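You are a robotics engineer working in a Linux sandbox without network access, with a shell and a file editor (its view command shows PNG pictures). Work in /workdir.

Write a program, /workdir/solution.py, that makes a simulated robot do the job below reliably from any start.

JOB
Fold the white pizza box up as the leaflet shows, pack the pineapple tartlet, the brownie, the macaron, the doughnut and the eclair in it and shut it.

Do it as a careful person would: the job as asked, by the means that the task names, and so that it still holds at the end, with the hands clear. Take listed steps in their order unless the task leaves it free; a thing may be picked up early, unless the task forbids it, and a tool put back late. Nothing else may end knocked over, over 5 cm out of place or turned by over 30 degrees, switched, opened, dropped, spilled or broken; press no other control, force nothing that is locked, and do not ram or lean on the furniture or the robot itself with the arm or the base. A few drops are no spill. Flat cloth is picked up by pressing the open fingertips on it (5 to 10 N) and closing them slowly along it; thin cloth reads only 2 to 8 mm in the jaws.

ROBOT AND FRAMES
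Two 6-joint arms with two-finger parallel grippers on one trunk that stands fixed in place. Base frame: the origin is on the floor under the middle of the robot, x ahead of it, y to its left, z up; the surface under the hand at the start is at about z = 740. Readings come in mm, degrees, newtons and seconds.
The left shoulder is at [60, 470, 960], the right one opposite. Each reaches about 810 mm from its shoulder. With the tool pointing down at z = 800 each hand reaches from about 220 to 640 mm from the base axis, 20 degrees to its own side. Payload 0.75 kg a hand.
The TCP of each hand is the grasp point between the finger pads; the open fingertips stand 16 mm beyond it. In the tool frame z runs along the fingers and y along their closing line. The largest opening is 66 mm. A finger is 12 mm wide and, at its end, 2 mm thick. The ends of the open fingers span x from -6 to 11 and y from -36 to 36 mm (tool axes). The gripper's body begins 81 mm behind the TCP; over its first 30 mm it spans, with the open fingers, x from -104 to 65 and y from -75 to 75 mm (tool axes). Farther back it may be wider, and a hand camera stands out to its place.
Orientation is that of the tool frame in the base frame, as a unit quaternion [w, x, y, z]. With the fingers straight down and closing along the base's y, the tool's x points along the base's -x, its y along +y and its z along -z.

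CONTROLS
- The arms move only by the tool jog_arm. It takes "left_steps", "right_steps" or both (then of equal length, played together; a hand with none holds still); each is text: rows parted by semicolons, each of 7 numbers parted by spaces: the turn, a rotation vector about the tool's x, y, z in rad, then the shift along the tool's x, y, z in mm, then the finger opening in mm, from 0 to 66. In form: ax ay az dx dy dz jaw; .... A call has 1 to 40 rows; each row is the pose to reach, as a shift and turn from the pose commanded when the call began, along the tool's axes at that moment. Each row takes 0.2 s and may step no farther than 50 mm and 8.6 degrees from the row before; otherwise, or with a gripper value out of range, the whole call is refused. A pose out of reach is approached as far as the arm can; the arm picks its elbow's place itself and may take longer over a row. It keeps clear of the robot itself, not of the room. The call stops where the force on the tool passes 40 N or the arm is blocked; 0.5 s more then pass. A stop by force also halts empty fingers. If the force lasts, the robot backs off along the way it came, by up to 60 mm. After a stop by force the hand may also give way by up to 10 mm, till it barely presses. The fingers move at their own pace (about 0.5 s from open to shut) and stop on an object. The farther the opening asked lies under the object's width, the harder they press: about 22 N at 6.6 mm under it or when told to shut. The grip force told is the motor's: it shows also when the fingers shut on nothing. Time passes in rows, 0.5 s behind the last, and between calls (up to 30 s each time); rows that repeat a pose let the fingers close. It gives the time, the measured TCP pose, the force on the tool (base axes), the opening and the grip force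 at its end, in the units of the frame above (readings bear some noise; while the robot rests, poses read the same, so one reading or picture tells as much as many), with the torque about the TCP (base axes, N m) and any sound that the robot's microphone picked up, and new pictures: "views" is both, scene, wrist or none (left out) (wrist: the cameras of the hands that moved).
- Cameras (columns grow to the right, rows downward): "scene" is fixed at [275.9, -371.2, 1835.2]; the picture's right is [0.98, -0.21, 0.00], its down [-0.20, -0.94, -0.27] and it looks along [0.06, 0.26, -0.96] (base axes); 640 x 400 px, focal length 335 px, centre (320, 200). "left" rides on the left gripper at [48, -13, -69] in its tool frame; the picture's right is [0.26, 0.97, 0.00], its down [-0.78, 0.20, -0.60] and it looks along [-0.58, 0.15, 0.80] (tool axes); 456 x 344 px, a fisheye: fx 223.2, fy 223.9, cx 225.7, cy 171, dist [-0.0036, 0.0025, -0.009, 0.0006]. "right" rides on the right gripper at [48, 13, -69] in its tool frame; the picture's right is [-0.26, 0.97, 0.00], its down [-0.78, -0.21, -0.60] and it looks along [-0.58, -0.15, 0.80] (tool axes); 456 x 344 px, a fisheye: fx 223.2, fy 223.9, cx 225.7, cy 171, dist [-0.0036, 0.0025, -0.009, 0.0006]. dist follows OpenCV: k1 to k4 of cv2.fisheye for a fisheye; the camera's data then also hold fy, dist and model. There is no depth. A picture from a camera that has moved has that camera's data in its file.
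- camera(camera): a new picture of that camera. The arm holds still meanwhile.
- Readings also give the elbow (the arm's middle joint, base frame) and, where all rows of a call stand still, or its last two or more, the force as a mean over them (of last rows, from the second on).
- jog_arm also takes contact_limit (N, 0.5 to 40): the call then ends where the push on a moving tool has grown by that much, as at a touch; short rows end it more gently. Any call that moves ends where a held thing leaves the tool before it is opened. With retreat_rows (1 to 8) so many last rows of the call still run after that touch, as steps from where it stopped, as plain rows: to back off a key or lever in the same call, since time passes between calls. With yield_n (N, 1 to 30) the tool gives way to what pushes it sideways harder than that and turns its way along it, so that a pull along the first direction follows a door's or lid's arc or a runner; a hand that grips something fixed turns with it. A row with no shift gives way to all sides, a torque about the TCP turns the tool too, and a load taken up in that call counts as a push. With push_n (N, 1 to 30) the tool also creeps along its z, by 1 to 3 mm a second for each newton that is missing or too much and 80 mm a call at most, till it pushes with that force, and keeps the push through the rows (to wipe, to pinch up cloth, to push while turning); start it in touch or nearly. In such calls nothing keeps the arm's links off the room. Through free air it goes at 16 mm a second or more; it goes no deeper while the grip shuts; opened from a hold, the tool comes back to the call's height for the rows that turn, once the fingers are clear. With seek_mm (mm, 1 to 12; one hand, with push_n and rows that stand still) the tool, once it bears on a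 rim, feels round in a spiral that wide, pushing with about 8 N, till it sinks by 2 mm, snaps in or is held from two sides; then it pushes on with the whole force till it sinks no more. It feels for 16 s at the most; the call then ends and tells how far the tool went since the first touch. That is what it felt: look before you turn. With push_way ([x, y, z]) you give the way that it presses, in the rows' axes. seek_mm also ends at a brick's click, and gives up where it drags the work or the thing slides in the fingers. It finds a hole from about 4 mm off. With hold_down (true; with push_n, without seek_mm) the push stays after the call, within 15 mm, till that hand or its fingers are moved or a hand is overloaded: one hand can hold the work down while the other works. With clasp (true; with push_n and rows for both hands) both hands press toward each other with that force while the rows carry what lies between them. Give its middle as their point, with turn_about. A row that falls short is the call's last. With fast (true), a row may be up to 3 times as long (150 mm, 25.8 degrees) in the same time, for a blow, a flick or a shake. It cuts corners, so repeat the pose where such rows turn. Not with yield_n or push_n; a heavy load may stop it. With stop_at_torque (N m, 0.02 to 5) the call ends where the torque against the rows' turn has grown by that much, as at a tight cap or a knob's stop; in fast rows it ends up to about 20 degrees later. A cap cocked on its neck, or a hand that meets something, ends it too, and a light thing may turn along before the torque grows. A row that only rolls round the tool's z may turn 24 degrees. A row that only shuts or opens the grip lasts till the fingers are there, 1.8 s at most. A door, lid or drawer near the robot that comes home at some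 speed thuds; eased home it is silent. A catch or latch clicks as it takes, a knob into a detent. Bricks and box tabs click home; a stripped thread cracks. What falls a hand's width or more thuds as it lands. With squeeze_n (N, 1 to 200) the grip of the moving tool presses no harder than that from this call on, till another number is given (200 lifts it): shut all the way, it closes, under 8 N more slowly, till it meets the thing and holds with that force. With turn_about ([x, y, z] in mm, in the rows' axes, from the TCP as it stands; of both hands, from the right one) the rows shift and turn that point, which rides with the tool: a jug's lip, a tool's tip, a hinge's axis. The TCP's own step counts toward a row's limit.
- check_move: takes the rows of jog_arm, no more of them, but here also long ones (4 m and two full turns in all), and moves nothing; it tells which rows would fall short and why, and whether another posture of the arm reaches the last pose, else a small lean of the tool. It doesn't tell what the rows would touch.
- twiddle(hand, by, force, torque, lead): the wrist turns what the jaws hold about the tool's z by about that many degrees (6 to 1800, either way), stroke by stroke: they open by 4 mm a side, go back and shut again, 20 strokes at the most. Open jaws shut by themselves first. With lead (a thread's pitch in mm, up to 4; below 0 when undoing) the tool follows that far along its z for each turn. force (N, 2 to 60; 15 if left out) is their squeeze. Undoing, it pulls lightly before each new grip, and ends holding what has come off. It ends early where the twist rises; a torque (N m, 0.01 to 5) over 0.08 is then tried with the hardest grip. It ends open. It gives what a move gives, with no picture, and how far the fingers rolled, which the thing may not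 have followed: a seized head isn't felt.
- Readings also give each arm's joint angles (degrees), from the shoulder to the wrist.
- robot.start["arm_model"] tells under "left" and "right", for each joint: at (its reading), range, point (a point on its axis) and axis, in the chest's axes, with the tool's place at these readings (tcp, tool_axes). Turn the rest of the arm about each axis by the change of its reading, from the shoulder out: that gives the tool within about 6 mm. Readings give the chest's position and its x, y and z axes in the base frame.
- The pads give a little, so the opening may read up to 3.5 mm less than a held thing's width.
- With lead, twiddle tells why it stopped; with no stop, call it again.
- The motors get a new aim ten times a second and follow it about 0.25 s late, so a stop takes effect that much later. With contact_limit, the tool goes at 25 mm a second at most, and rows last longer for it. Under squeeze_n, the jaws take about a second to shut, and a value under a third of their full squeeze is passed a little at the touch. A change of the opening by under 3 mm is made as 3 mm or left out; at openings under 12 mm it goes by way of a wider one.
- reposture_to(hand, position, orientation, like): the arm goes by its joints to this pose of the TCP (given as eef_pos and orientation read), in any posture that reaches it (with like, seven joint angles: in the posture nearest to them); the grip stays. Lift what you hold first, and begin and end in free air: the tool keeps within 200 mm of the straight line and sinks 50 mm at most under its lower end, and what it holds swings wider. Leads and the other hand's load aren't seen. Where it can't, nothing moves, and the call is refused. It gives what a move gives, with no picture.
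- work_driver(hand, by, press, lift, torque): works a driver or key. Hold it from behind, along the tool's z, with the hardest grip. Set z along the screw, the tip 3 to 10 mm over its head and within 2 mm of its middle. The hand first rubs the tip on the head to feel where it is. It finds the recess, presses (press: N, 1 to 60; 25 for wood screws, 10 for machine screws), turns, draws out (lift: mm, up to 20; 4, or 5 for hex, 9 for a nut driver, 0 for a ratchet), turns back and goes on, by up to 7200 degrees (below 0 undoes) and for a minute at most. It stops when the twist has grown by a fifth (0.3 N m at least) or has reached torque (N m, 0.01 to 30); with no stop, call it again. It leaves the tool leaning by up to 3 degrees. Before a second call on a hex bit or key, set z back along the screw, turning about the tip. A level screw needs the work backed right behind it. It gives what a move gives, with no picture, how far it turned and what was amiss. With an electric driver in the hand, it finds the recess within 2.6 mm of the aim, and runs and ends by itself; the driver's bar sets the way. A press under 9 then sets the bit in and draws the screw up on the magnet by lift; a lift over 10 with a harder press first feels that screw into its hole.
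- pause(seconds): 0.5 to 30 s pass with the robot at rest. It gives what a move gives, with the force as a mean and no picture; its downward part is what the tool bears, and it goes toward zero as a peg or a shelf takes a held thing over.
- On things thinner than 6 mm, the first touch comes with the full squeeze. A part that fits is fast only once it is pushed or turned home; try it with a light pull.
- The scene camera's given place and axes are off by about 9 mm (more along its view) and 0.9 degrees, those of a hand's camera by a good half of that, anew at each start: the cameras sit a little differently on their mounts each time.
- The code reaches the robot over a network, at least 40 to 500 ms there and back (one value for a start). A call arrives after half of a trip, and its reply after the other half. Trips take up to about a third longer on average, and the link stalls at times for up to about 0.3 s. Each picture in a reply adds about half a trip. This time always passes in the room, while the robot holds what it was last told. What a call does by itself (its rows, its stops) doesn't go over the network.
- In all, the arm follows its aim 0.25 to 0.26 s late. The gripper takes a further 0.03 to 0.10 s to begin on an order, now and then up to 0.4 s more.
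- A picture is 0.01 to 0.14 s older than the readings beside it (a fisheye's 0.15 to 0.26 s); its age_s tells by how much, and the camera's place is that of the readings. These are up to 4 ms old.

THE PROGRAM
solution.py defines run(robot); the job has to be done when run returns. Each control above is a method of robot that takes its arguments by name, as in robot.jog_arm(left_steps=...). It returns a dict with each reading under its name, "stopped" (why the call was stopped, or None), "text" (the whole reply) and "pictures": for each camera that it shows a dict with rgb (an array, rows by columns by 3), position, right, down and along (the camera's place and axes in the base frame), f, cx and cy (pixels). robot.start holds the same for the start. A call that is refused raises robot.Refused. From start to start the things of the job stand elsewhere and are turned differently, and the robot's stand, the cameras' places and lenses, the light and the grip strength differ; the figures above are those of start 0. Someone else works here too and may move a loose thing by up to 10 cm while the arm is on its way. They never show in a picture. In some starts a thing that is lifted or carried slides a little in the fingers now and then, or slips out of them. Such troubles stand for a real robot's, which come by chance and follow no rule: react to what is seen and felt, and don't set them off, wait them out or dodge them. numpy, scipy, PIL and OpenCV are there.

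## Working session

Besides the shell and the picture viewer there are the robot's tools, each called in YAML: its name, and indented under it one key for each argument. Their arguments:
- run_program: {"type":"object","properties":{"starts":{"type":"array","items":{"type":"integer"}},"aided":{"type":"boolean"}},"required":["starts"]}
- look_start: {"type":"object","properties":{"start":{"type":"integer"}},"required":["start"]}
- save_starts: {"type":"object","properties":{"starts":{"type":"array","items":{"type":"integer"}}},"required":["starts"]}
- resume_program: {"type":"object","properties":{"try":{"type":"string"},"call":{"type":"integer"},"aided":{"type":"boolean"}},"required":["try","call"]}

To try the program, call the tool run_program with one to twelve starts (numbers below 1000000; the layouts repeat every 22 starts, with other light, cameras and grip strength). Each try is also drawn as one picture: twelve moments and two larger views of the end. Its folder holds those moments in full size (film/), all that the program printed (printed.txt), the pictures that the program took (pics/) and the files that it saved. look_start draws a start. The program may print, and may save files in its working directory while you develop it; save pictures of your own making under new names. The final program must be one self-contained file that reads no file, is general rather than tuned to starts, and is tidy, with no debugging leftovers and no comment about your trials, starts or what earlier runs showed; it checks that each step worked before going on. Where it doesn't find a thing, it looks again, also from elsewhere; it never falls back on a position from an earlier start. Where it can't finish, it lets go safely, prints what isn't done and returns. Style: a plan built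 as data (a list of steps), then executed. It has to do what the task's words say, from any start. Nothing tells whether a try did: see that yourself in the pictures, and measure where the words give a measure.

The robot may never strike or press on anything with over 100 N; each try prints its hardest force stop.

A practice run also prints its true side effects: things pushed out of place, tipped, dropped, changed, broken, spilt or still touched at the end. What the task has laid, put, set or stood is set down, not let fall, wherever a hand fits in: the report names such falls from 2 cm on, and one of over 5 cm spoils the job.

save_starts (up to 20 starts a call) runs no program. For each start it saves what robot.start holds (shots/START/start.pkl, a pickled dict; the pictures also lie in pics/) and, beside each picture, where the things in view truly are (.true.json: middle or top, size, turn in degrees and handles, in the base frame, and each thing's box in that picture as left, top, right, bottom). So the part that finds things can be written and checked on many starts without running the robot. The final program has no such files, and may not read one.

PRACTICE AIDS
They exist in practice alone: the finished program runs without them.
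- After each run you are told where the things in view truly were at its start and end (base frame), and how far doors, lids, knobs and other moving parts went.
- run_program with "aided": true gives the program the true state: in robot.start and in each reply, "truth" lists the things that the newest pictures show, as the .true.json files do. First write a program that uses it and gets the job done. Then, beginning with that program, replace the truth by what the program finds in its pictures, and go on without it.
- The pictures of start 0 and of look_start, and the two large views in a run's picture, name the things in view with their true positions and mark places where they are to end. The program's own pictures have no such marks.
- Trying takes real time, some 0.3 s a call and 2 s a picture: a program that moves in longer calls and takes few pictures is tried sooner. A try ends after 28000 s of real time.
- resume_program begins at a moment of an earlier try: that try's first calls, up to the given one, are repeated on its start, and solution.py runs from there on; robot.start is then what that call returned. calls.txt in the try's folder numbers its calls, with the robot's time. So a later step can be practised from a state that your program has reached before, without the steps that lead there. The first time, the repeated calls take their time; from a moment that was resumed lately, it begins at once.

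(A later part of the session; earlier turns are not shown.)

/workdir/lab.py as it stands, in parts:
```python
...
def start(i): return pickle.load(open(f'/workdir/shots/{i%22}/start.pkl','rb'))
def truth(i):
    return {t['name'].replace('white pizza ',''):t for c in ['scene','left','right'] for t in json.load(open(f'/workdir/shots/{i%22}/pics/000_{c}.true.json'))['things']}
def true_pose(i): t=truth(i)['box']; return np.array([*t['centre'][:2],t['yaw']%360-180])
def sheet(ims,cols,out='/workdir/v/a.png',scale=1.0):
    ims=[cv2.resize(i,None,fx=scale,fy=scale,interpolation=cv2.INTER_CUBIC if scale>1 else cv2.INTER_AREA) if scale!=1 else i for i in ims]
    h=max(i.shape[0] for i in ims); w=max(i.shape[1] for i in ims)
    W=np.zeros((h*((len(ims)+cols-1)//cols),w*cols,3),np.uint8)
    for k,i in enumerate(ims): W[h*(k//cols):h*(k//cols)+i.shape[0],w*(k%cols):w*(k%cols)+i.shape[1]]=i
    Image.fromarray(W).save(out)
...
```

```bash
cd /workdir && cat runs/047_start10/printed.txt | cut -c1-170 | head -70; echo; cat runs/049_start10/printed.txt | cut -c1-190 | head -40;  cat runs/050_start10/printed.txt | cut -c1-190 | head -20
```

```text
top t169 |r 79,-80,32 off 3,0,4 w46/45 g2 F 18,8,-4 P397,-105,2 sideF=130 fearF=0 bearF=-1
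8 N at 129 t172 |r 76,-80,30 off -3,0,-2 w46/45 g1 F -7,-4,7 P397,-105,2 sideF=135 fearF=-1 bearF=-1
13 N at 135 t175 |r 74,-80,26 off -3,0,-3 w46/45 g2 F 10,5,13 P397,-105,2 sideF=142 fearF=-16 bearF=-15
18 N at 143 t177 |r 71,-80,22 off -2,0,-3 w46/45 g3 F 12,5,17 P397,-105,2 sideF=148 fearF=-33 bearF=-33
22 N at 150 t180 |r 67,-80,16 off -3,0,-6 w47/45 g4 F 13,6,17 P397,-105,2 sideF=160 fearF=-74 bearF=-74
22 N at 161 t183 |r 67,-80,15 off 0,0,0 w46/45 g3 F 14,5,27 P397,-105,2 sideF=161 fearF=-79 bearF=-77
22 N at 163 t185 |r 67,-80,15 off 0,0,1 w46/45 g2 F 10,4,29 P397,-105,2 sideF=161 fearF=-79 bearF=-77
22 N at 163 t188 |r 67,-80,15 off 0,0,1 w46/45 g2 F 10,4,28 P397,-105,2 sideF=161 fearF=-79 bearF=-77
free t192 P397,-105,2 sideF=96 fearF=-44 bearF=-43
seen [ 403.9 -107.4    2.1] sideF=73~5(83.5) (81, 0.8) [399.0, -104.0, 741.0, 3.0, 0]
CORRECT bearF 0 -43.3
CORRECT sideF 73 83.5
CORRECT fearF 0 -45.7
off t194 P399,-104,3 sideF=84 fearF=-46 bearF=-43
saved 74 sideF
top t200 |r -76,-81,30 off -1,-1,2 w46/45 g1 F -11,-6,9 P399,-104,3 sideN=134 fearN=-0 bearN=-0
8 N at 135 t203 |r -77,-81,28 off -1,-1,-1 w46/45 g0 F -2,0,9 P399,-104,3 sideN=135 fearN=-1 bearN=-1
13 N at 139 t205 |r -75,-81,26 off -1,-1,-1 w46/45 g1 F -10,-4,10 P399,-104,3 sideN=139 fearN=-8 bearN=-8
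18 N at 143 t208 |r -73,-81,23 off 0,-1,-2 w46/45 g2 F -11,-4,15 P399,-104,3 sideN=144 fearN=-21 bearN=-21
22 N at 148 t211 |r -72,-81,21 off -1,-1,-1 w46/45 g2 F -9,-2,20 P399,-104,3 sideN=148 fearN=-32 bearN=-32
22 N at 152 t213 |r -69,-81,17 off 1,-1,-3 w46/45 g0 F -7,0,16 P399,-104,3 sideN=156 fearN=-62 bearN=-62
22 N at 159 t216 |r -68,-81,15 off -1,-1,-1 w46/45 g2 F -9,-4,20 P399,-104,3 sideN=160 fearN=-75 bearN=-74
22 N at 162 t218 |r -68,-81,15 off -1,-1,0 w46/45 g3 F -12,-8,24 P399,-104,3 sideN=160 fearN=-77 bearN=-74
free t222 P399,-104,3 sideN=95 fearN=-42 bearN=-41
seen [ 403.2 -106.3    2.1] sideN=73~5(83.0) (51, 0.79) [398.0, -104.0, 741.0, 2.0, 0]
CORRECT bearN 0 -40.9
CORRECT sideN 73 83.0
CORRECT fearN 0 -42.0
off t225 P398,-104,2 sideN=83 fearN=-42 bearN=-41
saved 84 sideN
seen [ 404.9 -107.1    2.2] (96, 0.75) [398.0, -104.0, 741.0, 2.0, 0]
bearN t233 |r -98,-147,31 off 1,-1,0 w0/0 g25 F -10,-4,3 P398,-104,2 bearN=20 sideN=92
top t237 |r -93,-66,32 off 1,-1,0 w0/0 g26 F 11,6,-6 P398,-104,2 bearN=172 sideN=83
seen [ 403.3 -106.7    2.1] sideN=80~2(83.0) (87, 0.71) [398.0, -104.0, 741.0, 2.0, 0]
left t240 P398,-104,2 bearN=92 sideN=83
saved 88 bearN
seen [ 402.3 -107.6    2. ] sideN=80~2(83.0) (36, 0.67) [398.0, -104.0, 741.0, 2.0, 0]
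bearF t247 |r 92,-142,32 off -1,0,1 w0/0 g25 F 18,5,-5 P398,-104,2 bearF=25
top t251 |r 88,-69,35 off 2,-3,2 w0/0 g26 F -16,-8,4 P398,-104,2 bearF=171 sideF=84
seen [ 403.4 -106.7    1.8] sideN=80~2(83.0) sideF=86~1(83.3) (76, 0.7) [398.0, -104.0, 741.0, 2.0, 0]
left t253 P398,-104,2 bearF=92 sideF=83
saved 92 bearF
seen [406.6 -87.8   1.9] sideN=78~1(83.0) sideF=86~1(83.3) (87, 0.65) [400.0, -85.0, 741.0, 2.0, 0]
fearN t275 |l -102,145,31 off 0,-1,1 w0/0 g25 F -8,8,4 P400,-85,2 fearN=17 sideN=92
top t280 |l -97,66,32 off -1,1,-1 w0/0 g26 F 2,0,3 P400,-85,2 fearN=172 sideN=76
seen [403.6 -86.3   1.8] sideN=80~1(77.0) sideF=86~1(83.3) (65, 0.77) [400.0, -85.0, 741.0, 2.0, 0]
left t282 P400,-85,2 fearN=93 sideN=77
top t284 |l -111,91,40 off -2,3,0 w0/0 g26 F -10,11,2 P400,-85,2 sideN=92
off t286 P400,-85,2 sideN=92
saved 102 N
seen [404.8 -85.5   1.5] sideN=88~3(92.0) sideF=86~1(83.3) (32, 0.82) [400.0, -84.0, 741.0, 2.0, 0]
Traceback (most recent call last):
  File "solution.py", line 705, in run
    for n in 'NF': fold_ear(rig,'fear'+n,'left',170,1); right_side(rig,'side'+n,'left',88); save(rig,n)
                   ~~~~~~~~^^^^^^^^^^^^^^^^^^^^^^^^^^^
  File "solution.py", line 637, in fold_ear
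    rig.move(**{side:come+push[:5]}); tell(rig,name,side[0],(name,wall))
    ~~~~~~~~^^^^^^^^^^^^^^^^^^^^^^^^
  File "solution.py", line 415, in move
    n=max(s.arm[k].count(*now[k],nxt[k]) for k in paths); rest=max(w.rest for w in nxt.values())
  File "solution.py", line 415, in <genexpr>
    n=max(s.arm[k].count(*now[k],nxt[k]) for k in paths); rest=max(w.rest for w in nxt.values())
          ~~~~~~~~~~~~~~^^^^^^^^^^^^^^^^
  File "solution.py", line 386, in count
    poses=[fk(s.side,q) for q in [qa]+[x[0] for x in s.leg(a,qa,b,n)]]
                                                     ~~~~~^^^^^^^^^^

seen [403.6 -84.6   1.5] sideN=88~3(92.0) sideF=87~1(83.3) (33, 0.76) [400.0, -84.0, 741.0, 2.0, 0]
fearF t293 |l 93,140,33 off -1,-1,2 w0/0 g26 F 15,-8,-6 P400,-84,2 fearF=21 sideF=92
top t297 |l 88,69,33 off 2,2,1 w0/0 g25 F -14,11,4 P400,-84,2 fearF=165 sideF=82
seen [404.3 -85.8   1.7] sideN=88~3(92.0) (67, 0.72) [400.0, -84.0, 741.0, 2.0, 0]
left t299 P400,-84,2 fearF=88 sideF=81
top t302 |l 109,89,40 off 1,1,1 w0/0 g26 F 20,-13,-8 P400,-84,2 sideF=92
off t303 P400,-84,2 sideF=92
saved 108 
seen [404.2 -86.1   1.7] sideN=88~3(92.0) sideF=88~3(91.9) (22, 0.78) [400.0, -84.0, 741.0, 2.0, 0]
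pinch t312 |l 19,159,3 off -3,3,1 w53/56 g9 F -12,18,24 P400,-84,2 sideN=92 bearN=92 sideF=92 fearF=88 bearF=92
11.0 t315 |l 20,158,3 off -2,2,0 w52/52 g10 F -8,22,21 P400,-85,2 top=6 inner=9 sideN=92 bearN=92 sideF=92 fearF=88 bearF=92
30.0 t317 |l 19,158,3 off -3,1,0 w52/52 g10 F -2,11,20 P400,-85,2 top=12 inner=24 sideN=92 bearN=92 sideF=92 fearF=88 bearF=92
seen [404.6 -86.6   1.8] sideN=88~3(92.0) sideF=88~3(91.9) (19, 0.84) [400.0, -85.0, 741.0, 2.0, 0]
lifted t321 |l 22,155,36 off 0,-1,3 w66/66 g0 F 10,-11,-6 P400,-85,2 front=0 top=1 inner=6 fearN=93 fearF=88 sideN=92 sideF=92
saved 114 
under t327 |l -3,212,0 off -3,1,1 w34/34 g1 F -10,10,12 P400,-85,2 front=0 top=1 inner=6 fearN=93 fearF=88 sideN=92 sideF=92
44.0 t330 |l 2,159,70 off 2,3,2 w34/34 g1 F 0,4,-6 P400,-85,2 front=45 top=9 inner=16 fearN=93 fearF=88 sideN=92 sideF=92
88.0 t332 |l -1,98,83 off -1,2,0 w34/34 g0 F -10,11,3 P400,-85,2 front=90 top=6 inner=13 fearN=93 fearF=90 sideN=92 sideF=92
rest t334 |l 1,196,89 off 1,0,2 w34/34 g0 F 9,-8,-5 P400,-85,2 front=42 top=1 inner=8 fearF=88 sideN=92 sideF=92
seen [403.9 -86.5   1.8] inner=7~4(8.3) (61, 0.77) [400.0, -85.0, 741.0, 2.0, 0]
saved 119 
ready t337 |l -1,175,64 off -1,0,0 w50/49 g0 F -8,6,6 P400,-85,2 front=42 top=1 inner=8 fearF=88 sideN=92 sideF=92
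(85, 36, 8) t340 |l 1,96,90 off 1,3,1 w52/52 g0 F -8,10,5 P400,-85,2 front=90 top=6 inner=13 fearN=93 fearF=90 sideN=92
(88, 60, 5) t341 |l 2,80,80 off 2,3,2 w52/52 g0 F -8,11,8 P400,-85,2 front=91 top=25 inner=22 fearN=93 fearF=92 sideN=92
(88, 80, 3) t342 |l 2,72,71 off 2,2,5 w53/51 g0 F -8,11,7 P400,-85,2 front=91 top=43 inner=22 fearN=93 fearF=92 sideN=92
(88, 100, 2) t343 |l 2,69,61 off 2,0,7 w46/46 g0 F -8,8,6 P400,-85,2 front=90 top=60 inner=22 fearN=93 fearF=91 sideN=92
(89, 120, 1) t344 |l 3,70,50 off 3,0,9 w38/39 g0 F -9,14,8 P400,-85,2 front=90 top=69 inner=34 fearN=93 fearF=90 sideN=92
STOP stopped in row 2 (left hand): the held thing left the tool; the commanded pose is now the measured one
stopped t346 |l 4,77,39 off 0,0,0 w30/29 g2 F 5,-8,2 P400,-85,2 front=90 top=76 inner=52 fearN=93 fearF=91 sideN=91
saved 126 
pinch t347 |l 8,89,37 off 5,12,-2 w14/29 g32 F -4,8,-4 P403,-88,1 front=89 top=97 inner=62 fearN=90 fearF=90 sideN=91
open t349 |l 8,73,57 off 5,-3,18 w40/40 g1 F 11,-14,-4 P403,-88,1 front=78 top=66 inner=38 fearN=90 fearF=89 sideN=91
saved 128 
seen [403.6 -84.6   1.5] sideN=88~3(92.0) sideF=87~1(83.3) (33, 0.76) [400.0, -84.0, 741.0, 2.0, 0]
fearF t293 |l 93,140,33 off -1,-1,2 w0/0 g26 F 15,-8,-6 P400,-84,2 fearF=21 sideF=92
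top t297 |l 88,69,33 off 2,2,1 w0/0 g25 F -13,10,4 P400,-84,2 fearF=165 sideF=82
seen [404.  -85.9   1.7] sideN=88~3(92.0) (69, 0.75) [400.0, -84.0, 741.0, 2.0, 0]
left t300 P400,-84,2 fearF=88 sideF=81
top t302 |l 109,90,40 off 2,2,1 w0/0 g26 F 18,-12,-8 P400,-84,2 sideF=92
off t304 P400,-84,2 sideF=92
saved 108 
seen [404.  -86.    1.7] sideN=88~3(92.0) sideF=87~3(91.9) (22, 0.77) [400.0, -84.0, 741.0, 2.0, 0]
pinch t312 |l 19,159,3 off -3,3,1 w53/56 g9 F -11,17,24 P400,-84,2 sideN=92 bearN=92 sideF=92 fearF=88 bearF=92
11.0 t315 |l 19,158,3 off -3,2,0 w52/52 g10 F -8,21,20 P400,-85,2 top=6 inner=9 sideN=92 bearN=92 sideF=92 fearF=88 bearF=92
30.0 t317 |l 19,157,4 off -3,1,0 w52/52 g10 F -10,24,20 P400,-85,2 top=12 inner=24 sideN=92 bearN=92 sideF=92 fearF=88 bearF=92
seen [403.1 -86.8   1.7] sideN=88~3(92.0) sideF=87~3(91.9) (19, 0.85) [400.0, -85.0, 741.0, 2.0, 0]
lifted t321 |l 22,156,36 off 0,-1,4 w66/66 g0 F 10,-11,-5 P400,-85,2 front=-0 top=1 inner=5 fearN=93 fearF=88 sideN=92 sideF=92
saved 114 
under t326 |l -2,213,0 off -2,1,1 w34/34 g1 F -10,10,10 P400,-85,2 front=-0 top=1 inner=5 fearN=93 fearF=88 sideN=92 sideF=92
44.0 t329 |l 2,159,69 off 2,3,2 w34/34 g1 F -1,4,-6 P400,-85,2 front=45 top=8 inner=15 fearN=93 fearF=88 sideN=92 sideF=92
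88.0 t332 |l 0,99,83 off 0,3,0 w34/34 g0 F -10,11,2 P400,-85,2 front=90 top=6 inner=13 fearN=93 fearF=90 sideN=92 sideF=92
rest t334 |l 0,197,88 off 0,0,1 w34/34 g0 F 9,-8,-6 P400,-85,2 front=42 top=1 inner=8 fearF=88 sideN=92 sideF=92
seen [404.  -86.6   1.8] inner=7~4(8.2) (59, 0.8) [400.0, -85.0, 741.0, 2.0, 0]
```

```bash
cd /workdir && cat runs/050_start10/printed.txt | cut -c1-190 | tail -12; cat runs/057_start10/printed.txt | cut -c1-170 | head -60; cat src/e9.py | sed -n 1,54p | cut -c1-220 | head -30; sed -n 8,16p src/kin.py; cat runs/022_start10/printed.txt | head -20
```

```text
88.0 t332 |l 0,99,83 off 0,3,0 w34/34 g0 F -10,11,2 P400,-85,2 front=90 top=6 inner=13 fearN=93 fearF=90 sideN=92 sideF=92
rest t334 |l 0,197,88 off 0,0,1 w34/34 g0 F 9,-8,-6 P400,-85,2 front=42 top=1 inner=8 fearF=88 sideN=92 sideF=92
seen [404.  -86.6   1.8] inner=7~4(8.2) (59, 0.8) [400.0, -85.0, 741.0, 2.0, 0]
saved 119 
ready t336 |l -1,175,64 off -1,0,0 w50/49 g0 F -7,5,6 P400,-85,2 front=42 top=1 inner=8 fearF=88 sideN=92 sideF=92
(88, 100, 3) t341 |l 3,68,61 off 3,0,7 w48/47 g1 F -9,11,6 |r -2,-43,6 off -1,0,2 w0/0 g26 F 2,3,25 P400,-85,2 front=91 top=60 inner=22 fearN=93 fearF=92 sideN=92
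(89, 140, 1) t342 |l 3,76,43 off 3,-1,13 w30/30 g10 F -11,17,12 |r -2,-43,5 off -1,-1,2 w0/0 g26 F 4,4,24 P400,-85,2 front=90 top=68 inner=52 fearN=93 fearF=90 sideN=92
(90, 170, 0) t344 |l 6,90,36 off 6,-2,16 w16/14 g13 F 6,-8,6 |r -2,-44,5 off 0,-2,2 w0/0 g25 F 1,0,26 P400,-86,2 front=90 top=98 inner=59 fearN=92 fearF=92 sideN=92
(90, 180, 0) t344 |l 6,90,36 off 6,-7,18 w15/8 g33 F 7,-9,5 |r -2,-44,6 off 0,-2,2 w0/0 g26 F 2,0,28 P400,-86,2 front=90 top=97 inner=61 fearN=91 fearF=91 sideN=92
pinch t346 |l 6,98,35 off 6,-5,19 w15/10 g33 F -11,19,18 |r -2,-44,6 off 0,-2,2 w0/0 g26 F 3,1,26 P400,-86,2 front=90 top=98 inner=61 fearN=91 fearF=90 sideN=92
open t348 |l 5,97,36 off 5,-6,20 w22/22 g1 F -4,5,0 P400,-86,2 front=88 top=94 inner=50 fearN=90 fearF=90 sideN=92
saved 126 
seen [417.8  10.6  -3.1] (24, 0.87) [414.0, 12.0, 741.0, -3.0, 0]
pinch t481 |r -1,-356,3 off -1,-4,0 w47/52 g9 F -10,-8,24 P414,13,-3 lip=0
28.5 t485 |r -1,-356,3 off -1,-4,0 w45/46 g10 F -9,-17,20 P414,13,-3 lip=36
seen [418.2  11.   -3.3] (25, 0.86) [414.0, 13.0, 741.0, -3.0, 0]
open 12 t489 P414,13,-3 lip=12
pinch t494 |r -1,-355,3 off -1,-3,0 w58/51 g8 F -8,-12,25 P414,13,-3 lip=12
50.0 t498 |r -1,-361,11 off -1,-8,6 w33/57 g7 F -8,-16,15 P414,13,-3 lip=70
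seen [418.9  12.1  -3.5] (24, 0.74) [414.0, 13.0, 741.0, -3.0, 0]
open 32 t502 P414,13,-3 lip=32
100 t506 |r 0,-361,33 off 0,-4,0 w46/45 g1 F -9,-8,3 P414,13,-3 lip=97
flat t508 |r 0,-343,25 off 0,-3,1 w46/45 g2 F -8,-7,5 P414,13,-3 lip=134
seen [418.5  11.6  -3.6] (39, 0.67) [414.0, 13.0, 741.0, -3.0, 0]
off t511 P414,13,-3 lip=70
saved 179 
pinched t527 |r -96,-292,28 off -3,-2,1 w2/3 g14 F 2,2,9 P413,19,-3 lid=-0 lip=70 wingN=91 bearF=91
lifted t530 |r -97,-128,184 off -4,-2,2 w2/3 g13 F -12,-20,-1 P413,19,-3 back=65 lid=12 lip=70 wingN=92
seen [418.5  11.6  -3.6] back=14~6(?) wingN=97~2(91.3) (19, 0.43) [413.0, 19.0, 741.0, -3.0, 0]
free t535 P413,19,-3 lid=3 lip=70 wingN=91 bearF=91
under t543 |r 0,-349,55 off 0,-3,0 w1/0 g0 F 4,-1,4 P413,19,-3 lid=3 lip=70 wingN=91 wingF=94
91 t548 |r -1,-75,180 off -1,-4,-2 w1/0 g0 F -10,-9,1 P413,19,-3 lid=18 lip=70 wingN=91 wingF=94
rest t552 P413,19,-3 lid=4 lip=70 wingN=91 wingF=94
saved 189 
pineapple tartlet t559 |l -75,253,84 off 1,0,2 w66/66 g0 F 9,-5,-4 P412,19,-3 front=90 top=83 back=24 lid=4 lip=70 sideN=91 wingN=91 wingF=94
down t562 |l -78,254,11 off -2,0,-1 w66/66 g0 F 1,-1,4 P412,19,-3 front=90 top=83 back=24 lid=4 lip=70 sideN=91 wingN=91 wingF=94
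shut t566 |l -78,253,10 off -1,0,-2 w47/49 g4 F 0,0,5 P412,19,-3 front=90 top=83 back=24 lid=4 lip=70 sideN=91 wingN=91 wingF=94
over t570 |l -41,-54,69 off -1,3,-1 w47/49 g5 F -12,17,0 P412,19,-3 back=24 lid=4 lip=70 sideN=91 bearN=92 wingN=91 sideF=91 bearF=91 wingF=94
put t572 |l -41,-57,9 off -1,0,1 w47/49 g4 F -1,3,6 P412,19,-3 back=24 lid=4 lip=70 sideN=91 bearN=92 wingN=91 sideF=91 bearF=91 wingF=94
('pinea', '-45,-56,15', 0)
brownie t580 |l -107,350,85 off 0,-1,3 w58/58 g0 F 9,-3,-2 P412,19,-3 top=83 back=24 lid=4 lip=70 bearN=92 wingN=91 bearF=91 wingF=94
down t583 |l -108,352,13 off -1,0,1 w58/58 g0 F 1,-1,6 P412,19,-3 front=90 back=24 lid=4 lip=70 bearN=92 wingN=91 bearF=91 wingF=94
shut t587 |l -107,352,12 off -1,0,0 w34/40 g4 F 3,-2,6 P412,19,-3 front=90 back=24 lid=4 lip=70 bearN=92 wingN=91 bearF=91 wingF=94
over t591 |l -39,8,69 off 1,4,-3 w34/40 g4 F -9,13,1 P412,19,-3 front=90 top=83 inner=96 lid=4 lip=70 sideN=91 bearN=92 wingN=91 wingF=94
put t593 |l -41,4,11 off -1,0,1 w34/40 g3 F -1,0,5 P412,19,-3 front=90 top=83 inner=96 back=24 lid=4 lip=70 sideN=91 bearN=92 sideF=91
('brown', '-46,5,14', 0)
macaron t600 |l 3,271,84 off 0,0,2 w60/60 g0 F 11,-5,-3 P412,19,-3 front=90 top=83 back=24 lid=4 lip=70 bearN=92 wingN=91 wingF=94
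down t603 |l 2,270,12 off 0,1,0 w60/60 g0 F 2,-1,4 P412,19,-3 front=90 top=83 back=24 lid=4 lip=70 bearN=92 wingN=91 wingF=94
shut t607 |l 1,270,11 off -1,0,-1 w41/42 g4 F -1,0,6 P412,19,-3 front=90 top=83 back=24 lid=4 lip=70 bearN=92 wingN=91 wingF=94
over t610 |l -41,60,69 off -1,0,-2 w41/42 g5 F -10,10,1 P412,19,-3 front=90 top=83 inner=96 lid=4 lip=70 sideN=91 wingN=91 sideF=91 wingF=94
put t612 |l -41,59,10 off -1,-1,2 w41/42 g4 F -1,2,8 P412,19,-3 front=90 top=83 inner=96 lid=4 lip=70 sideN=91 wingN=91 sideF=91 wingF=94
('macar', '-46,64,15', 0)
doughnut t619 |l 76,305,85 off 0,3,3 w66/66 g0 F 12,-4,-2 P412,19,-3 front=90 top=83 back=24 lid=4 lip=70 wingN=91 wingF=94
down t622 |l 75,300,11 off -1,1,-1 w66/66 g0 F -10,3,5 P412,19,-3 front=90 top=83 back=24 lid=4 lip=70 wingN=91 wingF=94
shut t626 |l 78,299,11 off 2,0,-1 w45/56 g4 F 3,-1,3 P412,19,-3 front=90 top=83 back=24 lid=4 lip=70 wingN=91 wingF=94
over t630 |l 42,-50,72 off 2,-1,1 w45/56 g4 F -12,15,0 P412,19,-3 back=24 lid=4 lip=70 sideN=91 bearN=92 wingN=91 sideF=91 bearF=91 wingF=94
put t632 |l 39,-49,10 off -1,0,2 w45/56 g3 F -10,11,6 P412,19,-3 back=24 lid=4 lip=70 sideN=91 bearN=92 wingN=91 sideF=91 bearF=91 wingF=94
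('dough', '35,-44,13', 0)
eclair t641 |l 10,383,83 off -2,-2,1 w47/46 g0 F 11,-3,-4 P412,19,-3 front=90 back=24 lid=4 lip=70 bearN=92 wingN=91 bearF=91 wingF=94
down t644 |l 12,385,12 off 0,-1,0 w47/46 g0 F -9,2,4 P412,19,-3 front=90 back=24 lid=4 lip=70 bearN=92 wingN=91 bearF=91 wingF=94
shut t648 |l 15,386,12 off 3,0,0 w27/28 g5 F -3,1,4 P412,19,-3 front=90 back=24 lid=4 lip=70 bearN=92 wingN=91 bearF=91 wingF=94
over t653 |l 43,39,73 off 1,-1,1 w27/28 g5 F -14,14,0 P412,19,-3 front=90 top=83 inner=96 lid=4 lip=70 wingN=91 sideF=91 bearF=91 wingF=94
put t655 |l 41,40,10 off -1,0,1 w27/28 g5 F 3,-2,4 P412,19,-3 front=90 top=83 inner=96 lid=4 lip=70 wingN=91 sideF=91 bearF=91 wingF=94
('eclai', '37,45,14', 0)
seen [417.1  16.1  -3.2] (76, 0.81) [412.0, 19.0, 741.0, -3.0, 0]
saved 224 
top t664 |l -1,102,54 off -1,-1,0 w0/0 g26 F 6,-6,19 P412,19,-3 lid=4 lip=70 wingN=91 wingF=94 top=88
35 t670 |r 1,-18,173 off 1,0,2 w0/0 g26 F -11,-11,2 P412,19,-3 lid=36 lip=70 wingN=91 wingF=94
70 t675 |r -1,14,99 off -1,-2,2 w0/0 g25 F -10,-11,3 P412,19,-3 lid=69 lip=70 wingN=91 wingF=94
stop t680 |r 1,-112,40 off 1,-2,0 w0/0 g26 F -10,-7,5 P414,48,-2 back=50 lid=32 wingN=91 wingF=94 bearN=91 bearF=91
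seen [417.1  16.1  -3.2] top=83~2(87.6) inner=96~2(91.6) back=84~6(50.3) lid=54~6(31.7) (13, 0.17) [414.0, 48.0, 741.0, -2.0, 0]
CORRECT pose [417.1  16.1  -3.2] [419.   46.   -2.3]
def reaching(side,p,roll=0.):
    d=p-shoulder(side); return aimed(np.degrees(np.arctan2(d[1],d[0])),np.clip((np.hypot(*d[:2])-440)/5,0,50),roll)
def drag(rig,goal,spots,N=8):
    W=rig.world; p0=W.pose; at=lambda pose,k:np.r_[pose[:2],TABLE+CARD]+rz(pose[2])@[*spots[k],0]
    way=lambda pose,k,**kw:Way(at(pose,k),reaching(k,at(pose,k)),14,**kw)
    rig.move(**{k:[way(p0,k).plus([0,0,25],free=True),way(p0,k,speed=40),way(p0,k,force=(0,0,-N),rest=1)] for k in spots}); tell(rig,'pressed','lr')
    paths={}
    for k in spots:
        d=unit(at(goal,k)-at(p0,k)); paths[k]=[way(p0+(goal-p0)*t,k,force=np.array([0,0,-N])+d*N*.6,speed=50) for t in np.linspace(.1,1,10)]
    rig.move(**paths); tell(rig,'dragged','lr')
    rig.move(**{k:[rig.arm[k].here().but(force=(0,0,0)),rig.arm[k].here().plus([0,0,70],force=(0,0,0),jaw=66,rest=2)] for k in spots},views='wrist'); tell(rig,'up','lr')
    W.x[36:39]=goal; W.loosen(12,3,0)
    glance(rig,(20,12,7,4,3))
def glance(rig,reaches=(10,6,4,3)):
    o=rig.last; cams,ms=rig.world.see([(k,Cam(p),rig.arm[k].q) for k,p in o['pictures'].items()],reaches)
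    print('seen',rig.world.pose,{k:round(v) for k,v in rig.world.angles.items() if abs(v)>2},[(len(m['weight']),round(m['weight'].mean(),2)) for m in ms if m],true_state(o).get('pose'))
def side_wall(rig,name,v,side='right'):
    W=rig.world; arm=rig.arm[side]; s=-1 if name=='sideN' else 1; Lw=51.2
    R=lambda a:rig.axes@ry(-s*a)@aimed(0,0,-90)
    a=11.
    pin=lambda al,w,**kw:Way(rig.at(s*(101.6-a),v,CARD+max(0,1.8*np.sin(np.radians(al)))),R(al),w,s,**kw)
    rim=lambda out,z,al,**kw:Way(rig.at(s*(152.8+out),v,z),R(al),62,-s,**kw)
    rig.move(**{side:rim(4,25,-3,free=True,rest=2)},views='wrist'); W.loosen(2,.5,0); glance(rig)
    F=(0,0,-22)
    rig.move(**{side:[rim(5,5,-3.5),rim(5,0,-3.5,speed=25,force=(0,0,-1)),rim(-1.5,0,-3.5,speed=12,force=(0,0,-1),rest=1)]}); tell(rig,'nudged')
    a=101.6-s*rig.local(arm.here(s).at)[0]; print('a',a)
    rig.move(**{side:pin(-2,62,force=F)}); tell(rig,'landed')
    rig.move(**{side:pin(-2,60,force=F,pinch=True,rest=3)},squeeze_n=12); tell(rig,'pinched')
    w0=arm.width; aa=w0+2.-Lw; W.x[36:38]+=(arm.here(s).at-pin(0,0).at)[:2]+rig.axes[:2,0]*s*(aa-a); a=aa
    def width(al):
def rz(a):
    c, s = np.cos(np.radians(a)), np.sin(np.radians(a)); return np.array([[c, -s, 0], [s, c, 0], [0, 0, 1]])
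def qmat(q): return Rot.from_quat([q[1],q[2],q[3],q[0]]).as_matrix()
def matq(R):
    q=Rot.from_matrix(R).as_quat(); return [float(q[3]),float(q[0]),float(q[1]),float(q[2])]
def rotvec(R): return Rot.from_matrix(R).as_rotvec()
def rotmat(w): return Rot.from_rotvec(w).as_matrix()
def unit(v):
    v=np.asarray(v,float); return v/np.linalg.norm(v)
pressed t19 |l [-29.2 150.9   3.4] off [0.8 0.9 0.6] w 14.3/14.0 g 0.1 F [ 5.8 -5.5 11.5] |r [   0.4 -261.3    3.2] off [ 0.4 -1.3  0.4] w 14.0/14.0 g 0.2 F [ 6.4  2.1 17.3] pose=[426.0, -47.0, 741.0, -4.0, 0]
dragged t22 |l [-79.4  92.8   3.4] off [ 0.2 -1.3  0.6] w 14.3/14.0 g 0.0 F [1.9 5.4 9.4] |r [ -17.4 -315.6    3.3] off [-1.9 -3.7  0.5] w 14.0/14.0 g 0.4 F [ 9.7  2.7 -0.6] pose=[390.0, -93.0, 742.0, 0.0, 0]
up t25 |l [-79.9  92.3  75.7] off [-0.5 -0.5  2.3] w 66.1/66.0 g 0.0 F [-0.6  0.2 -6.3] |r [ -16.  -315.4   75.2] off [1.5 0.2 1.9] w 66.1/66.0 g 0.0 F [ 0.7 -0.2 -8. ] pose=[390.0, -94.0, 742.0, 0.0, 0]
seen [394.6 -96.2  -0.5] {} [(60, np.float64(0.84)), (113, np.float64(0.84))] [390.0, -94.0, 742.0, 0.0, 0]
saved 8 dragged
seen [395.4 -96.5  -0.6] {} [(72, np.float64(0.81))] [390.0, -94.0, 742.0, 0.0, 0]
landed t34 |r [-89.  -61.6   2.4] off [ 1.6 -1.6 -0.4] w 66.1/66.0 g 0.0 F [ 5.8  5.8 25.9] pose=[390.0, -94.0, 741.0, 0.0, 0]
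pinched t35 |r [-89.8 -61.4   2.4] off [ 0.8 -1.4 -0.4] w 61.6/59.0 g 9.1 F [-3.1 -4.1 21.4] pose=[389.0, -94.0, 741.0, 0.0, 0]
15 t37 |r [-96.3 -62.8   2.9] off [-5.7 -2.8 -0.3] w 45.8/61.1 g 0.0 F [-3.1 -4.5 16.5] pose=[383.0, -95.0, 741.0, 0.0, 0]
30 t38 |r [-107.5  -66.2    3.6] off [-16.9  -6.2  -0.1] w 26.9/59.5 g 0.1 F [-6.7 -5.9  8.1] pose=[373.0, -98.0, 741.0, -1.0, 0]
40 t40 |r [-112.5  -68.9    5.9] off [-21.9  -8.9   1.9] w 11.9/57.9 g 0.1 F [-10.8  -8.3   3.6] pose=[371.0, -99.0, 741.0, 0.0, 0]
50 t41 |r [-111.8  -67.5   11.9] off [-21.2  -7.5   7.7] w 0.0/56.0 g 0.0 F [-12.4  -8.6   4.9] pose=[371.0, -99.0, 741.0, 0.0, 0]
open t42 |r [-93.8 -61.2   3.7] off [-3.2 -1.2 -0.5] w 64.8/66.0 g 0.1 F [9.3 6.8 4.9] pose=[384.0, -94.0, 741.0, -1.0, 0]
back t44 |r [-94.2 -60.9   2.8] off [-3.6 -0.9 -0. ] w 65.5/66.0 g 0.0 F [3.8 9.9 9.5] pose=[384.0, -94.0, 741.0, -1.0, 0]
want 23 al 19 t46 |r [-95.6 -60.8   2.9] off [-5.  -0.8 -0.5] w 59.1/59.4 g 0.1 F [-10.2  -7.7  21.5] pose=[382.0, -95.0, 741.0, -2.0, 0]
want 58 al 49 t47 |r [-95.7 -61.2   3.6] off [-5.1 -1.2 -0.5] w 53.5/55.3 g 0.0 F [-12.2  -6.8  19.2] pose=[382.0, -95.0, 741.0, -2.0, 0]
Traceback (most recent call last):
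```

```bash
cd /workdir && python - <<'E'
from lab import *
for i in range(22):
    T=truth(i); t=T['tray'] if 'tray' in T else [v for k,v in T.items() if 'tray' in k][0]
    print(i,true_pose(i),np.round(t['centre'][:2]),t['yaw'],start(i)['left_eef_pos'],start(i)['right_eef_pos'])
print(T.keys()); print(T['box']); print(T['eclair'])
E
```

```text
0 [ 472. -190.   -1.] [406. 286.] 167.0 [432.1, 387.9, 1042.8] [284.9, -54.5, 1041.8]
1 [431. -83. -17.] [432. 352.] 58.0 [366.9, 464.5, 1041.6] [290.2, 10.4, 1038.4]
2 [441. -81.  -6.] [448. 323.] 68.0 [378.4, 389.4, 1023.3] [289.7, -15.1, 1036.4]Traceback (most recent call last):
  File "<stdin>", line 3, in <module>
IndexError: list index out of range
```

```bash
cd /workdir && python - <<'E'
from lab import *
for i in range(22):
    T=truth(i); t=[v for k,v in T.items() if 'tray' in k]
    print(i,true_pose(i),t and (np.round(t[0]['centre'][:2]),t[0]['yaw']),list(T)[:0])
print(T.keys()); print(T['box']); print(T['eclair'])
E
grep -h "TEXT\|STOP" runs/*/printed.txt | cut -c1-330 | sed 's/[0-9]\+/N/g' | sort | uniq -c | sort -rn | head -12
```

```text
0 [ 472. -190.   -1.] (array([406., 286.]), 167.0) []
1 [431. -83. -17.] (array([432., 352.]), 58.0) []
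2 [441. -81.  -6.] (array([448., 323.]), 68.0) []
3 [420. -80.  16.] [] []
4 [ 383. -135.  -29.] (array([413., 320.]), 17.0) []
5 [ 423. -127.  -24.] (array([345., 307.]), -90.0) []
6 [ 371. -109.    3.] (array([407., 319.]), -105.0) []
7 [410. -76. -28.] (array([424., 312.]), -161.0) []
8 [ 409. -105.  -38.] (array([401., 308.]), -138.0) []
9 [496. -24.   7.] (array([411., 311.]), 89.0) []
10 [426. -47.  -4.] (array([417., 338.]), -76.0) []
11 [420. -24.   5.] [] []
12 [364. -58.  13.] (array([393., 333.]), -166.0) []
13 [428. -79. -17.] (array([443., 324.]), 165.0) []
14 [ 362. -108.   -1.] (array([388., 312.]), -4.0) []
15 [451. -61. -11.] (array([417., 304.]), 14.0) []
16 [ 394. -139.    1.] (array([453., 297.]), 90.0) []
17 [406. -76.   3.] (array([457., 339.]), -40.0) []
18 [ 470. -120.    7.] (array([463., 282.]), -103.0) []
19 [ 438. -189.   16.] (array([418., 280.]), 84.0) []
20 [435. -40.  17.] (array([461., 319.]), -103.0) []
21 [406. -97.  31.] (array([415., 312.]), 57.0) []
dict_keys(['box', 'pineapple tartlet', 'box inside', 'brownie', 'macaron', 'doughnut', 'eclair', 'box front wall', 'box wall top', 'baking tray', 'box inner wall', 'box right front ear', 'box right side', 'box left front ear', 'box left side', 'box back wall'])
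{'name': 'white pizza box', 'centre': [406.0, -97.0, 741.0], 'size': [203.0, 213.0, 3.0], 'yaw': -149.0, 'tilt': 0, 'foot_top_z': [740.0, 743.0], 'box': [107, 14, 291, 185]}
{'name': 'eclair', 'centre': [350.0, 295.0, 755.0], 'size': [28.0, 80.0, 22.0], 'yaw': 65.0, 'tilt': 0, 'foot_top_z': [744.0, 766.0], 'box': [387, 11, 440, 80]}
      6 STOP stopped in row N (right hand): the force on the tool passed its limit at N N (the readings are from after the stop); the commanded pose is now the measured one
      5 TEXT t: N.N
      3 STOP stopped in row N (left hand): the held thing left the tool; the commanded pose is now the measured one
      2 STOP stopped in row N (left hand): the force on the tool passed its limit at N N (the readings are from after the stop); the commanded pose is now the measured one
      2 STOP stopped in row N (left hand): the force on the tool passed its limit at N N (the readings are from after the stop) (hand on the other arm); the commanded pose is now the measured one
```

```bash
cd /workdir && python - <<'E'
from lab import *
for i in (3,11):
    T=truth(i); print(i,[(k,v['centre']) for k,v in T.items() if not k.startswith('box')])
sheet([start(i)['pictures'][c]['rgb'] for i in (3,11) for c in ('left','scene')],2)
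E
grep -h -A1 "^TEXT" runs/*/printed.txt | cut -c1-400 | head -8; grep -rh "out of reach" runs/*/calls.txt runs/*/printed.txt | cut -c1-400 | head -3
```

```text
3 [('pineapple tartlet', [509.0, 272.0, 756.0]), ('brownie', [408.0, 254.0, 755.0]), ('macaron', [500.0, 353.0, 756.0]), ('doughnut', [478.0, 429.0, 754.0]), ('eclair', [388.0, 375.0, 755.0])]
11 [('pineapple tartlet', [354.0, 276.0, 756.0]), ('brownie', [363.0, 378.0, 755.0]), ('macaron', [434.0, 263.0, 756.0]), ('doughnut', [513.0, 264.0, 754.0]), ('eclair', [485.0, 365.0, 755.0])]
TEXT t: 43.6
left_eef_pos: [386.0, -8.1, 754.4]
--
TEXT t: 52.8
left_eef_pos: [386.0, -8.1, 754.4]
--
TEXT t: 63.1
left_eef_pos: [385.9, -8.0, 754.4]
right hand out of reach, approached as far as the arm can: row 1 (row 1: the arm would meet the robot's body; short by 14.0 mm and 1.0 degrees)
```

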